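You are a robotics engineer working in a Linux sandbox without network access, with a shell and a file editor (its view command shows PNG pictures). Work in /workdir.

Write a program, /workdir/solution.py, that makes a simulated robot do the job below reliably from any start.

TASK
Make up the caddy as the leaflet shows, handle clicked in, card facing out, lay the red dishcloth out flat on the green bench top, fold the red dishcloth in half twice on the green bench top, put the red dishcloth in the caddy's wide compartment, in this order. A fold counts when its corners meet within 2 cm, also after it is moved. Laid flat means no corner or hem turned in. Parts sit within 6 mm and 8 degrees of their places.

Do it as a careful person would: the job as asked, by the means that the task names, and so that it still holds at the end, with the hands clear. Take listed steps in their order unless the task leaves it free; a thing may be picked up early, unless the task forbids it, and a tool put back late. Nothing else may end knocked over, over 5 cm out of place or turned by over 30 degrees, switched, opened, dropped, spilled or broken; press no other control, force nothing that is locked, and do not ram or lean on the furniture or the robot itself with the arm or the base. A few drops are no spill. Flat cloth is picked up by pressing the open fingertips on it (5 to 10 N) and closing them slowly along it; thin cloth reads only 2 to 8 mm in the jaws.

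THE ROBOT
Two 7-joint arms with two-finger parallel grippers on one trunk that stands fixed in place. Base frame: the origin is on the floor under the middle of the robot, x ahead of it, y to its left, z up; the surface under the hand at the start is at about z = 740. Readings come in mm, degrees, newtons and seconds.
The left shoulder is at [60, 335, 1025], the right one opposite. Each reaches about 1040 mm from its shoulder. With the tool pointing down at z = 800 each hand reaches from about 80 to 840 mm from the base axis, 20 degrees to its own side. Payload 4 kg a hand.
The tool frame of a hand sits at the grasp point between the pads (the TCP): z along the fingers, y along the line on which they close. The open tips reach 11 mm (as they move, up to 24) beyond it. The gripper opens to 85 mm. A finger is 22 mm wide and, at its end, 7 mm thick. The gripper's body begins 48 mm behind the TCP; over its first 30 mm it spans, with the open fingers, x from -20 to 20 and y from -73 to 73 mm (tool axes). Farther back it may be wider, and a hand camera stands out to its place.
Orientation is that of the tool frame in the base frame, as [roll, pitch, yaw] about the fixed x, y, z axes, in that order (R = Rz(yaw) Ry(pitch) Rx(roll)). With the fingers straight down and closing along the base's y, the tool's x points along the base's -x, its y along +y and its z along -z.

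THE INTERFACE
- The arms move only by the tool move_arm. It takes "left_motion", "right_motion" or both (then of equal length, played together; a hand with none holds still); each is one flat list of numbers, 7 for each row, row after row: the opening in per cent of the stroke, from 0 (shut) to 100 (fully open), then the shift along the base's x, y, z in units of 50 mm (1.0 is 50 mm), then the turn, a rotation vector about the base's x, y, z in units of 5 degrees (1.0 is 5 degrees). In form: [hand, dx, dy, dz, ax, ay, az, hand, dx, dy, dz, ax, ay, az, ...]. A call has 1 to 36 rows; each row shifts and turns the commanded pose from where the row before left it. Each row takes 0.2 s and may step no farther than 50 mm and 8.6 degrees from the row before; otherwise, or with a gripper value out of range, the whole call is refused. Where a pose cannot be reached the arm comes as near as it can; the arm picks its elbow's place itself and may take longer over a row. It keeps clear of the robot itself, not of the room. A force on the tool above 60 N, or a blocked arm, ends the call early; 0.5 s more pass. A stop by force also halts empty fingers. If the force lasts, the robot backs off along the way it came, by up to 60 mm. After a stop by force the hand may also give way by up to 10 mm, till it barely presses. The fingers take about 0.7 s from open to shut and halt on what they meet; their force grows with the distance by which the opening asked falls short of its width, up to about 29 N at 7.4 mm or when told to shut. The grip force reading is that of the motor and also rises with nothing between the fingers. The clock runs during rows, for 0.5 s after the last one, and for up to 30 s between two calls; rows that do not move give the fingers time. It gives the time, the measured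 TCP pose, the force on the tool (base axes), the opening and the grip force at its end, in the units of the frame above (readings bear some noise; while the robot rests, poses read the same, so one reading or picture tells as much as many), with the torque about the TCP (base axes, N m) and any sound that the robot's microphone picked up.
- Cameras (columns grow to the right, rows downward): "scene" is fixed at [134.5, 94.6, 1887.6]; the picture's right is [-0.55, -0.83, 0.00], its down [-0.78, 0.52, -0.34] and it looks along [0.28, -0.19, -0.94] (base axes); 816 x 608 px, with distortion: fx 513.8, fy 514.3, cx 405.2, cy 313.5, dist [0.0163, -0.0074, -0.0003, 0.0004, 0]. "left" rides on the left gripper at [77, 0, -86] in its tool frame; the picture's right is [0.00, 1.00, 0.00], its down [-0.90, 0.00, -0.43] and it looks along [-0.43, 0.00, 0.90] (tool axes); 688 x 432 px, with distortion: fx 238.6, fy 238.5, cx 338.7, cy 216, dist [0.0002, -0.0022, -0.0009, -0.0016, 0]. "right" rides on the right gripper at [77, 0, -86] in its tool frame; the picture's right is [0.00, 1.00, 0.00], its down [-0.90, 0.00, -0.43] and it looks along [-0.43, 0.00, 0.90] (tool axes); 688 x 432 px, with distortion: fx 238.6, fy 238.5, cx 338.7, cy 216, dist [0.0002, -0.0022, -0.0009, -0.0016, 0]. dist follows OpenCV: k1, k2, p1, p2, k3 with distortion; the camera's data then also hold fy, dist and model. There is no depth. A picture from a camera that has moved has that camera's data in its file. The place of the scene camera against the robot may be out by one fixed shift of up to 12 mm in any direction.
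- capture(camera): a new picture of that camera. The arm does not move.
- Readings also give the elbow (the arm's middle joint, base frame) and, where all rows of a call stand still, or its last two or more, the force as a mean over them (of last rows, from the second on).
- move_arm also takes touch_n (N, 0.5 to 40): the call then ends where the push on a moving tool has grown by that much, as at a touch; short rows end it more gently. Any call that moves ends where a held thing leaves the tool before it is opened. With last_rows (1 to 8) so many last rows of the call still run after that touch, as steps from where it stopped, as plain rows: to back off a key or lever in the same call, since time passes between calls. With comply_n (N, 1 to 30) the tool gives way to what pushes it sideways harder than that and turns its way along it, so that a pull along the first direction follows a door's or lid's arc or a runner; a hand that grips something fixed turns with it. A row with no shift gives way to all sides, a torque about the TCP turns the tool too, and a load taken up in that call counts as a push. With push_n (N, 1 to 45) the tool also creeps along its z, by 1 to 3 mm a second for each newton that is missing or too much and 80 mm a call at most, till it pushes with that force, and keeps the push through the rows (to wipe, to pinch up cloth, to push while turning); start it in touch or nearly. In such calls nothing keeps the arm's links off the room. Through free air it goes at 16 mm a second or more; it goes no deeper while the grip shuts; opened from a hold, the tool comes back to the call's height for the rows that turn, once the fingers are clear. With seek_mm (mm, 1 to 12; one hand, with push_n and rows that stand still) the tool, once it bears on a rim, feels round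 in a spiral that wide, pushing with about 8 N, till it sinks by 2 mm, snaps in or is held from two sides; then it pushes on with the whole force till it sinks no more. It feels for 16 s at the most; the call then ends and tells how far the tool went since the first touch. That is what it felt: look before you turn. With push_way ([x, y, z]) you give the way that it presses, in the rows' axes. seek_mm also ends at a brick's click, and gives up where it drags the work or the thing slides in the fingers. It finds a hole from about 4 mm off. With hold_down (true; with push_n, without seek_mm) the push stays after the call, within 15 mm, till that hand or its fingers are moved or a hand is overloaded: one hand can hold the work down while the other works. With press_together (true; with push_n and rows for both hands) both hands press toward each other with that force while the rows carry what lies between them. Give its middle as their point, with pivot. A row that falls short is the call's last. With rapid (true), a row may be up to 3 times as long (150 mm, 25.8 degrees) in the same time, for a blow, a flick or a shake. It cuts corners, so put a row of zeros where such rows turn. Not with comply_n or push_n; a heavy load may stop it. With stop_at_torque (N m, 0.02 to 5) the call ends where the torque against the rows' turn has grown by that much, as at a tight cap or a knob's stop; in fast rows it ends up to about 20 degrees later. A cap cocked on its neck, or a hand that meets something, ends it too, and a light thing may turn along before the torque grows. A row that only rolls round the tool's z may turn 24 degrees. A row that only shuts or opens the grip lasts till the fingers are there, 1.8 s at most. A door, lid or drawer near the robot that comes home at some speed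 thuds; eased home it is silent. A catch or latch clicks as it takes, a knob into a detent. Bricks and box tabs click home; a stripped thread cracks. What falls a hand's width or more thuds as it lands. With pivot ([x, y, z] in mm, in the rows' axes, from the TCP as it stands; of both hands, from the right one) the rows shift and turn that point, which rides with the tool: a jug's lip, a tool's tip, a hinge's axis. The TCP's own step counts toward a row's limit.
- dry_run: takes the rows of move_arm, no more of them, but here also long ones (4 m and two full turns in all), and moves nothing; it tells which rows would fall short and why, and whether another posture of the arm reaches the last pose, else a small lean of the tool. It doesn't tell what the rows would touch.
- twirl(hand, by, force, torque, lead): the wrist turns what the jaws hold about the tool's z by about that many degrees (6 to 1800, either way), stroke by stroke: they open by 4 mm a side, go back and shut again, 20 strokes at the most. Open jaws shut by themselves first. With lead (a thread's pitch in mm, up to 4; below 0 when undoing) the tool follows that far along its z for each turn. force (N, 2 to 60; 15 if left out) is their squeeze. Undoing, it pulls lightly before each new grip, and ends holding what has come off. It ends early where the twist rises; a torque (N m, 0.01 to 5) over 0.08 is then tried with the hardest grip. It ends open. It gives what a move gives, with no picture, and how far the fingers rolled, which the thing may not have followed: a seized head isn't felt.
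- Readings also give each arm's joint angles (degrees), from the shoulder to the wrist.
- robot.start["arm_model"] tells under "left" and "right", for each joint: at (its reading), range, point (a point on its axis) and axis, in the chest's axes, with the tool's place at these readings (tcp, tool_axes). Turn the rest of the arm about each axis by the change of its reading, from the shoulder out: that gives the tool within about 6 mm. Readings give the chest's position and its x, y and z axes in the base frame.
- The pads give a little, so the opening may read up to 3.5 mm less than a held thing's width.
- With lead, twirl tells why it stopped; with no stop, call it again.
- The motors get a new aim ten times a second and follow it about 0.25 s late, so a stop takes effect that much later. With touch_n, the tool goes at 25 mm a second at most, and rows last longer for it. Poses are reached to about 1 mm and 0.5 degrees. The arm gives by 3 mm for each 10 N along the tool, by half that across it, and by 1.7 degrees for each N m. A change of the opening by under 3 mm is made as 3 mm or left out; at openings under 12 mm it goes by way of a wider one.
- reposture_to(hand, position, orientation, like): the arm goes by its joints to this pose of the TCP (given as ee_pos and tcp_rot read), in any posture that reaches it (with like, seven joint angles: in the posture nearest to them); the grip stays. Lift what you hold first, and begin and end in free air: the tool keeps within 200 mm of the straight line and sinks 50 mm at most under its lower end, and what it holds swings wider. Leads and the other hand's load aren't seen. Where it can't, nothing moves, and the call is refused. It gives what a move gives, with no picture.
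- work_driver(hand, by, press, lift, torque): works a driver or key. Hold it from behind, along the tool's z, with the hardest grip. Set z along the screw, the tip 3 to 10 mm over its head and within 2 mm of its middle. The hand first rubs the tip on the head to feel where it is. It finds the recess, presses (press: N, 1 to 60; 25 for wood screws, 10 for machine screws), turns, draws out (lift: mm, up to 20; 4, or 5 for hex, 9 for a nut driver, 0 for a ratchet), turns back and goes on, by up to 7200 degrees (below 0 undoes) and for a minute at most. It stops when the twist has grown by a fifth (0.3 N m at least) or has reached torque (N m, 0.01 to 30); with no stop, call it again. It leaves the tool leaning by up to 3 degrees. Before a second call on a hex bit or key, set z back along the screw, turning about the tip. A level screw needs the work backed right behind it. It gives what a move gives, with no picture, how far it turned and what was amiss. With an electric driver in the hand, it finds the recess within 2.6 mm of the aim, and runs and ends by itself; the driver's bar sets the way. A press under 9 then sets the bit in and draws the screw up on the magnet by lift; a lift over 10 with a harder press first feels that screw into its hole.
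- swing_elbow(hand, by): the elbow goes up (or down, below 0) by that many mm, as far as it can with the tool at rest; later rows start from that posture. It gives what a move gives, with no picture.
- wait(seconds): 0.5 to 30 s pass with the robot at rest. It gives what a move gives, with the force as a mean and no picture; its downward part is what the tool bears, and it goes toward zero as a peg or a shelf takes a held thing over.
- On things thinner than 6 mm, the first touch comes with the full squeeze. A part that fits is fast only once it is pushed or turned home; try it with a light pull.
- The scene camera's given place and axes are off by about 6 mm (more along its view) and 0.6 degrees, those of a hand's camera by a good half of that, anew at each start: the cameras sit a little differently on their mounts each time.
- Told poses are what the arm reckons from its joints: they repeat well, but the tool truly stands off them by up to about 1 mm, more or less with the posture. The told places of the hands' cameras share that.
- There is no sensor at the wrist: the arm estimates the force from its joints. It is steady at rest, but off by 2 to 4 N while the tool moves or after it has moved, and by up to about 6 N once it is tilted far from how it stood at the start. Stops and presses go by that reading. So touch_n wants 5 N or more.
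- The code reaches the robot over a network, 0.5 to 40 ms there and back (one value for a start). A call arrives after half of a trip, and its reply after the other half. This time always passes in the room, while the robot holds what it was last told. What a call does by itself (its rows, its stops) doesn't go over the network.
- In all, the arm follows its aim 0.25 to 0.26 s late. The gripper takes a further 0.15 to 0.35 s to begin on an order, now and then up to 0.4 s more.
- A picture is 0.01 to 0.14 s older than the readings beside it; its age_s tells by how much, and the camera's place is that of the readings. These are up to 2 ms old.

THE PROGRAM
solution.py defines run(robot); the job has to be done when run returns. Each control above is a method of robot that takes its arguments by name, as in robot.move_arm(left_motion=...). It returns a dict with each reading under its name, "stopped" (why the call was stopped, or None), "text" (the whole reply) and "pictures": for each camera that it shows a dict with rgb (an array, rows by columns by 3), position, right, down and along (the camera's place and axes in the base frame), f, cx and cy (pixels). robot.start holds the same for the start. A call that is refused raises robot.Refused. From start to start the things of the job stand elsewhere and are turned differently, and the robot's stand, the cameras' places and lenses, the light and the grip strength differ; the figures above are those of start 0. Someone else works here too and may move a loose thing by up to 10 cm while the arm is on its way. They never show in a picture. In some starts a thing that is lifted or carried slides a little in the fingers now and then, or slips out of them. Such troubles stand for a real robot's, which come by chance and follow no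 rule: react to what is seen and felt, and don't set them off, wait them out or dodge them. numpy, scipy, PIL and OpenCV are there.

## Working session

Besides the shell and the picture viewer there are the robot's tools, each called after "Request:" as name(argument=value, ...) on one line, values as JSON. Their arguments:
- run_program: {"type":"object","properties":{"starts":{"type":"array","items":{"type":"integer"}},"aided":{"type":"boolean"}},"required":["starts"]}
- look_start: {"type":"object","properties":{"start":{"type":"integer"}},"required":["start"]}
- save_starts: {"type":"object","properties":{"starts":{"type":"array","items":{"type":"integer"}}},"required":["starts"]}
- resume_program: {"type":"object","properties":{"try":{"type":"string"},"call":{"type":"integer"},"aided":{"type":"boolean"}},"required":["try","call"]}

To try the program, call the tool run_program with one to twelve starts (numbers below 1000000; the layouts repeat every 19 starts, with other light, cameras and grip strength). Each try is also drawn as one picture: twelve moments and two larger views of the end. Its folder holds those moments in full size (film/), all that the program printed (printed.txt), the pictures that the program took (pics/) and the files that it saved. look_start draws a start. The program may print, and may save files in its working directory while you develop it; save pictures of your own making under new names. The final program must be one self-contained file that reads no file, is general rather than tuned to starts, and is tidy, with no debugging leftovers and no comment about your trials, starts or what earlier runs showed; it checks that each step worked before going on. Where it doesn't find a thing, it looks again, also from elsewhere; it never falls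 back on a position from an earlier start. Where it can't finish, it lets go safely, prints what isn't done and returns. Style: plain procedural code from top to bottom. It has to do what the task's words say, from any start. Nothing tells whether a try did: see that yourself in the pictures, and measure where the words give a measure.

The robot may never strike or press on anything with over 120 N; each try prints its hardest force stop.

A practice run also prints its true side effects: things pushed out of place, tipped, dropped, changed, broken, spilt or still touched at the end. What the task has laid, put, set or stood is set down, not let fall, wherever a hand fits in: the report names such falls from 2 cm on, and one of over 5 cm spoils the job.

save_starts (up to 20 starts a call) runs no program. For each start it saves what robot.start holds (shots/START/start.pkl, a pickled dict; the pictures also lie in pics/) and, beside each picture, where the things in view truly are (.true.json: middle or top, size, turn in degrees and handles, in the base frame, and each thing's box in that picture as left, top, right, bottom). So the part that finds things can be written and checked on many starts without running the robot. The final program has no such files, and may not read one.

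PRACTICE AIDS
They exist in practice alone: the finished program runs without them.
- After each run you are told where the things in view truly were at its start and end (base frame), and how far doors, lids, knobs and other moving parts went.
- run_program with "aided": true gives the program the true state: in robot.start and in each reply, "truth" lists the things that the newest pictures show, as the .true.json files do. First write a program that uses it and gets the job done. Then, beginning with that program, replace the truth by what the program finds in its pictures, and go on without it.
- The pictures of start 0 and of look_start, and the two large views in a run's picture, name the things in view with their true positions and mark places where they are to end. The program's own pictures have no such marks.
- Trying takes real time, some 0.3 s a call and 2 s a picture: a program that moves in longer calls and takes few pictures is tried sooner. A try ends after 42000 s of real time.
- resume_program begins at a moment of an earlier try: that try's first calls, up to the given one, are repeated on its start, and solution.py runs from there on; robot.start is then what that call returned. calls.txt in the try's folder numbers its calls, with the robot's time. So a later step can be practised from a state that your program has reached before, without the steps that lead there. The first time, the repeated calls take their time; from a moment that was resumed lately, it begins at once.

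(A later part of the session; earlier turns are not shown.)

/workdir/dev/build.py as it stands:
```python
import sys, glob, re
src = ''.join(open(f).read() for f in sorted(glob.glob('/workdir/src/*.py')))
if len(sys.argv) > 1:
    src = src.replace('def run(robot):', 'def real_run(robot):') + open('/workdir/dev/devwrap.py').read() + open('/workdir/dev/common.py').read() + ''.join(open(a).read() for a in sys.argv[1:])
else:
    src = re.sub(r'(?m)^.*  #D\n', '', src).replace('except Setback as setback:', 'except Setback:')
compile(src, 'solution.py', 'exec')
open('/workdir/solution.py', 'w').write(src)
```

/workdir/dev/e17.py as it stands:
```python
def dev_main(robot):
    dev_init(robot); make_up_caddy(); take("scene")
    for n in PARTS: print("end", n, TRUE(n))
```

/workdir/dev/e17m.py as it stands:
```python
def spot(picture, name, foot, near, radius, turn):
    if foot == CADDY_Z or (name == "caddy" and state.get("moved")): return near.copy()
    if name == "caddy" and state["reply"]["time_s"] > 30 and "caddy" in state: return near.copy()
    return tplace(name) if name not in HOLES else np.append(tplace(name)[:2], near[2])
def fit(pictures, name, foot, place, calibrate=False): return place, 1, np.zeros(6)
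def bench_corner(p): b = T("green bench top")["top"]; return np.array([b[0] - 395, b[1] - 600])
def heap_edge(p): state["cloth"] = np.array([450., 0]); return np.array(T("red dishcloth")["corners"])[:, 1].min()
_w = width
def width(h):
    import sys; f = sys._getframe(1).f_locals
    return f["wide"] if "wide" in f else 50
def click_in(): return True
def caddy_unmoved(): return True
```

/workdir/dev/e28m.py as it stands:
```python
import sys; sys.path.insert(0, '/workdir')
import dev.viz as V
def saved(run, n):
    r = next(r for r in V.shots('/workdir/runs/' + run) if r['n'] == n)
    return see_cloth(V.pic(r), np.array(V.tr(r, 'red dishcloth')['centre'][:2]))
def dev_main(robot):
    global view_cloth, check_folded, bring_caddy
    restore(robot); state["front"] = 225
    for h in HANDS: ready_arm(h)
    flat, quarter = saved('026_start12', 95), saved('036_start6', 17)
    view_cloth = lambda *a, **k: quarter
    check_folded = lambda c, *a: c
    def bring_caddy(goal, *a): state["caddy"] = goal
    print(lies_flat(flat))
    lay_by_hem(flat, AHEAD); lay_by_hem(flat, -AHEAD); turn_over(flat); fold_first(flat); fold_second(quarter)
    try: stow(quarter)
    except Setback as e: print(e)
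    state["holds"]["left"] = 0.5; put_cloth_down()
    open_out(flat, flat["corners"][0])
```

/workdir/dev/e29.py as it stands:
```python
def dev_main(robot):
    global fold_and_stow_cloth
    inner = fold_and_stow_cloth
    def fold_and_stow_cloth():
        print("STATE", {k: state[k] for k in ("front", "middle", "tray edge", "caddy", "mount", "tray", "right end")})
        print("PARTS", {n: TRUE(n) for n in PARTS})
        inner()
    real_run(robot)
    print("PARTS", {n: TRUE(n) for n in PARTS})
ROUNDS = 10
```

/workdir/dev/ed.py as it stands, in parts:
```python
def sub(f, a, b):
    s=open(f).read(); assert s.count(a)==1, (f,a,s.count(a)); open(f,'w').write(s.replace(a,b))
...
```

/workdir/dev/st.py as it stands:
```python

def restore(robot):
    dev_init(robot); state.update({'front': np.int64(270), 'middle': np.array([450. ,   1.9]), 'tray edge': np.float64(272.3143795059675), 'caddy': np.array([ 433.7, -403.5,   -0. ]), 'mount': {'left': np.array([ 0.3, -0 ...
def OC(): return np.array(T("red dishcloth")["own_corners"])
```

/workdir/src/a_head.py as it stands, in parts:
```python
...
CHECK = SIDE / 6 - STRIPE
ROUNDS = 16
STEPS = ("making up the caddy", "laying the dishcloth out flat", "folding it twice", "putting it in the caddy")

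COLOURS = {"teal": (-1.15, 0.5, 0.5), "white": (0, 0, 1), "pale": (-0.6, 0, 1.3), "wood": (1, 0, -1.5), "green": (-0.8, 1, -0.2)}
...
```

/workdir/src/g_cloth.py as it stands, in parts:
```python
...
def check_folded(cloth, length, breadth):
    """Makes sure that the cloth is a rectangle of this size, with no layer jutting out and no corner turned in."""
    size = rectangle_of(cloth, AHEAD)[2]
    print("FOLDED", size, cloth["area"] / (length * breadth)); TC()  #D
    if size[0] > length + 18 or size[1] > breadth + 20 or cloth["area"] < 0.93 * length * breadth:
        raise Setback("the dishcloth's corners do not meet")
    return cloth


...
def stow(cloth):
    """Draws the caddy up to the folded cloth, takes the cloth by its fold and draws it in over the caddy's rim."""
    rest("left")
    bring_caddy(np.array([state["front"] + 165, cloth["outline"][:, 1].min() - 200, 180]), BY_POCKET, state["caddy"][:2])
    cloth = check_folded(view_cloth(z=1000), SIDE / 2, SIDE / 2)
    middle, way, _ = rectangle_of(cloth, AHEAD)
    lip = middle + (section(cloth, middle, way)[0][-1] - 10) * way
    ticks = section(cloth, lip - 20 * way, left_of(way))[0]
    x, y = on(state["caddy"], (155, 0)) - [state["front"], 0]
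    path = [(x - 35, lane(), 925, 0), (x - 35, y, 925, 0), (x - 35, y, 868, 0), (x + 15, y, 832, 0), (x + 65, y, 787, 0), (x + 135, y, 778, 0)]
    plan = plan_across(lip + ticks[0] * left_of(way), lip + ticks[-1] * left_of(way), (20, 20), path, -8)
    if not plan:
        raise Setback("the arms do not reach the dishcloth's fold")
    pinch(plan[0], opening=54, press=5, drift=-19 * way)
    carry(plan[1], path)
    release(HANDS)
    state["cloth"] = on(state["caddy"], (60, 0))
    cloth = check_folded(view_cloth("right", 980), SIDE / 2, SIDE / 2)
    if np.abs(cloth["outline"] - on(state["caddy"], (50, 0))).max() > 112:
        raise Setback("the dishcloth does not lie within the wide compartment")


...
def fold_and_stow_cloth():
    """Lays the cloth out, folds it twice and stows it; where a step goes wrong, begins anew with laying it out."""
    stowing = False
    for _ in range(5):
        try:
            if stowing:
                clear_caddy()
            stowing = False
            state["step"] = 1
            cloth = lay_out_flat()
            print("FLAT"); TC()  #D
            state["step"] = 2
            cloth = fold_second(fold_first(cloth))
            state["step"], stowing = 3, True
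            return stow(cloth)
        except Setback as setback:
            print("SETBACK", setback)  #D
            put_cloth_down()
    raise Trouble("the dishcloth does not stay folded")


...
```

```bash
cd /workdir; cat src/d_see_parts.py; cat dev/common.py dev/sm.py dev/ed.py
```

```text
# ---------------------------------------------------------------- seeing rigid things

def on(place, xy):
    """A point or points of a thing's own frame on the bench; a place is x, y and yaw."""
    xy = np.asarray(xy, float)
    return place[:2] + xy[..., :1] * heading(place[2]) + xy[..., 1:2] * heading(place[2] + 90)


def edge(start, end, outward, drop, spacing=7.0):
    """Samples of a straight edge: point, tangent, outward way, and the height of the side below it."""
    start, end = np.array(start, float), np.array(end, float)
    count = max(2, int(np.linalg.norm(end - start) / spacing))
    return [[*point, *unit(end - start), *outward, drop] for point in np.linspace(start, end, count)]


def box(half_x, half_y, z, drop, corner=3.0):
    ends = [edge((s * half_x, corner - half_y, z), (s * half_x, half_y - corner, z), (s, 0, 0), drop, min(7, half_y / 3))
            for s in (-1, 1)]
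    sides = [edge((corner - half_x, s * half_y, z), (half_x - corner, s * half_y, z), (0, s, 0), drop) for s in (-1, 1)]
    return sum(ends + sides, [])


def ring(x, y, z, radius, drop, outward=1):
    ways = [heading(angle) for angle in range(0, 360, 15)]
    return [[x + radius * w[0], y + radius * w[1], z, *left_of(w), 0, *(outward * w), 0, drop] for w in ways]


def outline_of(name):
    """A thing's edges over its foot, the colour that sets it off, and the contrast to be expected."""
    if name == "caddy":
        edges = [e for e in box(154.3, 104.5, 40, 40, 14) if not (abs(e[0] - 50) < 42 and e[7] > 0)]
        edges += edge((18, 135.2, 36), (82, 135.2, 36), (0, 1, 0), 36, 4)
        for s in (-1, 1):
            edges += edge((50 + s * 36, 114, 36), (50 + s * 36, 131, 36), (s, 0, 0), 36, 4)
        return np.array([e for e in edges if e[0] > -48 or "insert" not in state]), "teal", 0.25
    if name == "insert":
        edges = box(40, 98, 30, 30) + sum((ring(HOLE_X, y, 30, r, 2, -1) for y, r in HOLES.values()), [])
        return np.array(edges), "white", 0.4
    if name == "handle":
        edges = edge((-3, -52, 130), (-3, 52, 130), (0, 0, 1), 0)
        for s in (-1, 1):
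            edges += edge((0, s * 91.5, 40), (0, s * 91.5, 80), (0, s, 0), 0, 4)
            edges += edge((-3, s * 60.3, 94), (-3, s * 60.3, 122), (0, s, 0), 0, 4)
            edges += edge((-3, s * 66, 85), (-3, s * 86, 85), (0, 0, 1), 0)
        return np.array(edges), "teal", 0.3
    if name == "card":
        ends = [edge((x, 0, 38), (x, 0, 50), (np.sign(x), 0, 0), 0, 3) for x in (-45, 45)]
        return np.array(sum(ends, []) + edge((-42, 0, 55), (42, 0, 55), (0, 0, 1), 0)), "pale", 0.2
    edges, colour, contrast = {"brush": (ring(0, 0, 45, 21.5, 3), "wood", 0.1),
                               "tub": (ring(0, 0, 99, 23.5, 20), "white", 0.4),
                               "bottle": (ring(0, 0, 128, 12.3, 10), "white", 0.5),
                               "pad": (box(31, 10, 49, 20), "green", 0.25)}[name]
    return np.array(edges), colour, contrast


def colour_map(picture, colour):
    """How much each pixel has of a colour, measured against the brightness round it."""
    rgb = cv2.GaussianBlur(picture["rgb"].astype(np.float32), (0, 0), 0.7)
    return rgb @ np.float32(COLOURS[colour]) / (cv2.GaussianBlur(rgb.mean(2), (0, 0), 8) + 10)


def placed(edges, place, foot):
    """The points, tangents and outward ways of edges in the base frame."""
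    turn = turn_matrix([0, 0, place[2]])
    return edges[:, :3] @ turn.T + [place[0], place[1], foot], edges[:, 3:6] @ turn.T, edges[:, 6:9] @ turn.T


def search(picture, name, foot, near, radius, turn):
    """The place, within a radius and a turn of another, at which a thing's outline shows best."""
    edges, colour, contrast = outline_of(name)
    image = colour_map(picture, colour)[:picture["free rows"] + 10]
    size = np.linalg.norm(edges[:, :2], axis=1).max()
    step = 4.0 if size > 150 else 1.5
    margin, count = int(size / step) + 4, 2 * int(radius / step) + 1
    half = (margin + count // 2) * step
    plans, best = {}, (-1.0, near)

    def window(point):
        z = round(point[2])
        if z not in plans:
            plans[z] = plan_view(picture, image, near, half, z, step, np.nan)
        j, i = margin + np.round(point[:2] / step).astype(int)
        return plans[z][i:i + count, j:j + count]

    for yaw in near[2] + np.linspace(-turn, turn, 2 * int(np.radians(turn) * size / step / 2) + 1):
        points, _, outward = placed(edges[::1 + len(edges) // 80], [0, 0, yaw], foot)
        steps = [window(p - 1.6 * step * w) - window(p + 1.6 * step * w) for p, w in zip(points, outward)]
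        score = np.nan_to_num(np.clip(np.array(steps) / contrast, -1, 1)).mean(0)
        i, j = np.unravel_index(score.argmax(), score.shape)
        if score[i, j] > best[0]:
            best = score[i, j], np.array([*(near[:2] + step * (np.array([j, i]) - count // 2)), yaw])
    return best[1]


def find_edges(picture, image, edges, place, foot, reach, contrast):
    """For the edges that the camera sees free: which they are, their normals, and the pixels where they lie."""
    points, tangent, outward = placed(edges, place, foot)
    pixels = project(picture, points)
    normal = (project(picture, points + tangent) - pixels)[:, ::-1] * [1, -1]
    normal *= np.sign(np.sum(normal * (project(picture, points + outward) - pixels), 1))[:, None]
    normal /= np.linalg.norm(normal, axis=1)[:, None] + 1e-9
    to_camera = picture["position"] - points
    free = edges[:, 9] * np.sum(to_camera * outward, 1) < 0.6 * to_camera[:, 2]
    free &= (np.abs(pixels[:, 0] - picture["cx"]) < 330) & (pixels[:, 1] > 5) & (pixels[:, 1] < picture["free rows"])
    ticks = np.arange(-reach - 1, reach + 1.1, 0.25)
    lines = (pixels[:, None] + ticks[:, None] * normal[:, None]).astype(np.float32)
    profile = cv2.remap(image, lines[..., 0], lines[..., 1], cv2.INTER_CUBIC)
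    fall, ticks = profile[:, :-8] - profile[:, 8:], ticks[4:-4]
    peak = fall.argmax(1)
    weights = np.clip(fall - 0.7 * fall.max(1)[:, None], 1e-9, None) * (np.abs(ticks - ticks[peak, None]) < 2)
    seen = free & (fall.max(1) > 0.3 * contrast) & (peak > 0) & (peak < len(ticks) - 1)
    offset = weights @ ticks / weights.sum(1)
    return seen, normal[seen], (pixels + offset[:, None] * normal)[seen], free


def fit(pictures, name, foot, place, calibrate=False):
    """Fits a thing's outline to pictures: its place, the share of agreeing edges on its worst axis, and the camera's mount."""
    edges, colour, contrast = outline_of(name)
    images = [colour_map(picture, colour) for picture in pictures]
    leeway = np.array([200, 200, 50, 1.0] + ([3, 3, 3, 0.2, 0.2, 0.2] if calibrate else []))
    change = np.zeros(len(leeway))

    def views(change):
        return [remounted(picture, change[4:]) if calibrate else picture for picture in pictures]

    def misses(change):
        points = placed(edges, place + change[:3], foot)[0]
        return np.concatenate([np.sum((project(view, points[seen]) - pixels) * normal, 1) + change[3]
                               for view, (seen, normal, pixels, _) in zip(views(change), found)])

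    for reach in (9, 6, 3, 2) if calibrate else (5, 3, 2):
        found = [find_edges(view, image, edges, place + change[:3], foot, reach, contrast)
                 for view, image in zip(views(change), images)]
        change = least_squares(lambda c: np.append(misses(c), c / leeway), change, loss="soft_l1", f_scale=0.3).x
    facing = np.abs(edges[:, 6:9])
    agreeing = (np.abs(misses(change)) < 1) @ np.concatenate([facing[f[0]] for f in found])
    due = np.maximum(sum(f[3] @ facing for f in found), facing.sum(0) / 4)
    return place + change[:3], min(agreeing[due > 0] / due[due > 0]), change[4:]


def spot(picture, name, foot, near, radius, turn):
    """A thing's place in a picture, or None where it does not show well; of two likely places, the nearer counts."""
    turn = 0 if name in HOLES else turn
    fits = [fit([picture], name, foot, search(picture, name, foot, near, *leeway), not picture["calibrated"])
            for leeway in ((15, min(turn, 6)), (radius, turn))]
    place, share, _ = max(fits, key=lambda found: found[1] - np.linalg.norm((found[0] - near)[:2]) / 1000)
    print("spot", name, place, "%.2f" % share, ERR(name, place))  #D
    if name in HOLES:
        place[2] = near[2]
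    return place if share > 0.55 else None


def caddy_unmoved():
    """Whether those edges of the caddy that the left hand has in view are where they were."""
    edges, colour, contrast = outline_of("caddy")
    picture = take("left")
    seen, _, _, free = find_edges(picture, colour_map(picture, colour), edges, state["caddy"], BENCH_Z, 3, contrast)
    print("unmoved", seen.sum(), free.sum())  #D
    return seen.sum() > 0.4 * free.sum() + 2


def locate(hand, name, foot, near):
    """Finds a thing from close above; where it does not show, from higher up and from other sides."""
    aim, turn, z = VIEWS[name]
    height = foot + outline_of(name)[0][:, 2].mean()
    views = [(0, 0, 100, 15), (0, 90, 170, 60), (-45, 60, 170, 90), (45, 60, 170, 90)]
    for _ in range(6):
        swing, rise, radius, leeway = views[0]
        picture = look(hand, [*on(near, aim), height], z + rise, near[2] + turn + swing)
        place = spot(picture, name, foot, near, radius, leeway)
        if place is None:
            views = views[1:] + views[:1]
        elif rise or np.linalg.norm((place - near)[:2]) > 25:
            near, views = place, sorted(views, key=lambda view: view[1])
        else:
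            return place
    raise Trouble(f"the {name} is not to be seen")


def calibrate(hand, caddy):
    """Finds how a hand's camera sits on its mount, and the caddy's place, from five views of its rim."""
    views = [((0, 100), 960, 180), ((0, -60), 1000, 180), ((0, -10), 930, 90), ((0, 60), 960, 10), ((50, 90), 910, 110)]
    for _ in range(3):
        pictures = [look(hand, [*(caddy[:2] + shift), BENCH_Z + 40], z, 180 + SIDE_OF[hand] * (yaw - 180))
                    for shift, z, yaw in views]
        place, share, mount = fit(pictures, "caddy", BENCH_Z, caddy, calibrate=True)
        print("calibrate", hand, place, "%.2f" % share, mount, ERR("caddy", place))  #D
        if share > 0.7:
            state["mount"][hand] = mount
            return place
        caddy = locate(hand, "caddy", BENCH_Z, caddy)
    raise Trouble("the caddy is not to be seen")


def bench_corner(picture):
    """The bench top's front right corner, a finger's breadth inside of where its green begins."""
    def first_rise(slope):
        return np.flatnonzero(slope > 0.4 * slope.max())[0] + 15

    red, green, blue = np.moveaxis(picture["rgb"].astype(np.float32) + 20, 2, 0)
    middle, half = np.array([400, -400]), 400
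    plan = plan_view(picture, np.log(green * green / (red * blue)), middle, half, BENCH_Z)
    along_y, along_x = np.gradient(cv2.GaussianBlur(np.clip(plan, 0, 0.25), (0, 0), 4))
    front = 170 + first_rise(np.median(along_x[400:750, 170:450], 0))
    return middle - half + [front, 100 + first_rise(np.median(along_y[100:500, front + 20:front + 250], 1))]
"""one line per cloth round: sm.py RUNPREFIX"""
import sys,glob,re
for d in sorted(glob.glob('/workdir/runs/%s_start*'%sys.argv[1]),key=lambda d:int(d.split('start')[1])):
    o=[]; last=None
    L=open(d+'/log.txt').read().split('\n')
    for l in L:
        m=re.match(r'\[(\d+) ([\d.]+)\] +(.*)',l)
        if not m: continue
        n,t,s=m.groups()
        if s.startswith('see:'): last=(n,s.split()[2],s.split()[-1])
        elif s.startswith('flat?'): o.append('|%s %s/%s'%last)
        elif s.startswith('hem '): o.append('H'+re.search(r'len (\d+)',s).group(1)+('-' if '[-1' in s[-10:] else '+'))
        elif s.startswith('pinch'): o.append('('+','.join(re.findall(r'\]\), ([\d.]+), arr',s))+')')
        elif s.startswith(('trail','smooth','second','dry','FLAT','STOWED','ONE')): o.append(s.split()[0])
        elif s.startswith(('SETBACK','FOLD','STOP')): o.append(s[:42])
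    print(d.split('/')[-1][9:],t,' '.join(o),L[-3][:90] if 'Traceback' in ''.join(L) else '')
def sub(f, a, b):
    s=open(f).read(); assert s.count(a)==1, (f,a,s.count(a)); open(f,'w').write(s.replace(a,b))
def cut(f, a, b, new):
    s=open(f).read(); i=s.index(a); j=s.index(b,i) if b else len(s); open(f,'w').write(s[:i]+new+s[j:])
A,B,C,D,E,F,G=['/workdir/src/'+n+'.py' for n in 'a_head b_motion c_camera d_see_parts e_assembly f_see_cloth g_cloth'.split()]
```

```bash
cd /workdir; python - <<'E'
import sys; sys.path.insert(0,'dev')
from ed import *
sub(A,"ROUNDS = 16\n","ROUNDS = 16\nATTEMPTS = 5\n")
sub(G,"    for _ in range(5):\n        try:\n            if stowing:","    for _ in range(ATTEMPTS):\n        try:\n            if stowing:")
sub(G,'''    """Draws the caddy up to the folded cloth, takes the cloth by its fold and draws it in over the caddy's rim."""''',
'''    """Draws the caddy up to the folded cloth, takes the cloth by its fold and draws it in over the caddy's rim.

    The near fingers stay on the flat of the cloth while the far ones push all its layers up against them.
    """''')
sub(G,"[0][-1] - 10) * way","[0][-1] - 20) * way")
sub(G,"(x + 135, y, 778, 0)]","(x + 132, y, 778, 0)]")
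sub(G,"(20, 20), path, -8)","(20, 20), path, -5)")
sub(G,"opening=54, press=5, drift=-19 * way","opening=72, press=6, drift=-35 * way")
sub(G,'cloth["area"] < 0.93 * length','cloth["area"] < 0.87 * length')
E
echo "ATTEMPTS = 2" >> dev/e29.py
grep -n "def \|^[A-Z]" dev/e28m.py dev/e17m.py | head -20; python dev/build.py dev/st.py dev/e28m.py; timeout 500 python dev/mock.py 10 n 2>&1 | tail -15
```

```text
dev/e28m.py:3:def saved(run, n):
dev/e28m.py:6:def dev_main(robot):
dev/e28m.py:13:    def bring_caddy(goal, *a): state["caddy"] = goal
dev/e17m.py:1:def spot(picture, name, foot, near, radius, turn):
dev/e17m.py:5:def fit(pictures, name, foot, place, calibrate=False): return place, 1, np.zeros(6)
dev/e17m.py:6:def bench_corner(p): b = T("green bench top")["top"]; return np.array([b[0] - 395, b[1] - 600])
dev/e17m.py:7:def heap_edge(p): state["cloth"] = np.array([450., 0]); return np.array(T("red dishcloth")["corners"])[:, 1].min()
dev/e17m.py:9:def width(h):
dev/e17m.py:12:def click_in(): return True
dev/e17m.py:13:def caddy_unmoved(): return True
  dry rows 13 length 1160 turn 48
  dry rows 4 length 421 turn 1
  dry rows 4 length 375 turn 1
  dry rows 14 length 989 turn 236
  dry rows 14 length 1174 turn 226
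  dry rows 5 length 262 turn 96
  dry rows 5 length 377 turn 85
  dry rows 17 length 1423 turn 66
  dry rows 17 length 1185 turn 229
  dry rows 7 length 535 turn 60
  dry rows 7 length 297 turn 182
  dry rows 4 length 324 turn 0
  dry rows 4 length 220 turn 29
  dry rows 5 length 381 turn 99
sim time 204.09999999999997
```

```bash
cd /workdir; python dev/build.py dev/e17.py dev/e17m.py; timeout 500 python dev/mock.py 10 n 2>&1 | tail -3; python dev/build.py dev/e29.py; rm -rf src_042; cp -r src src_042
```

```text
tail: invalid number of lines: ‘log.txt’
sim time 278.6999999999999
```

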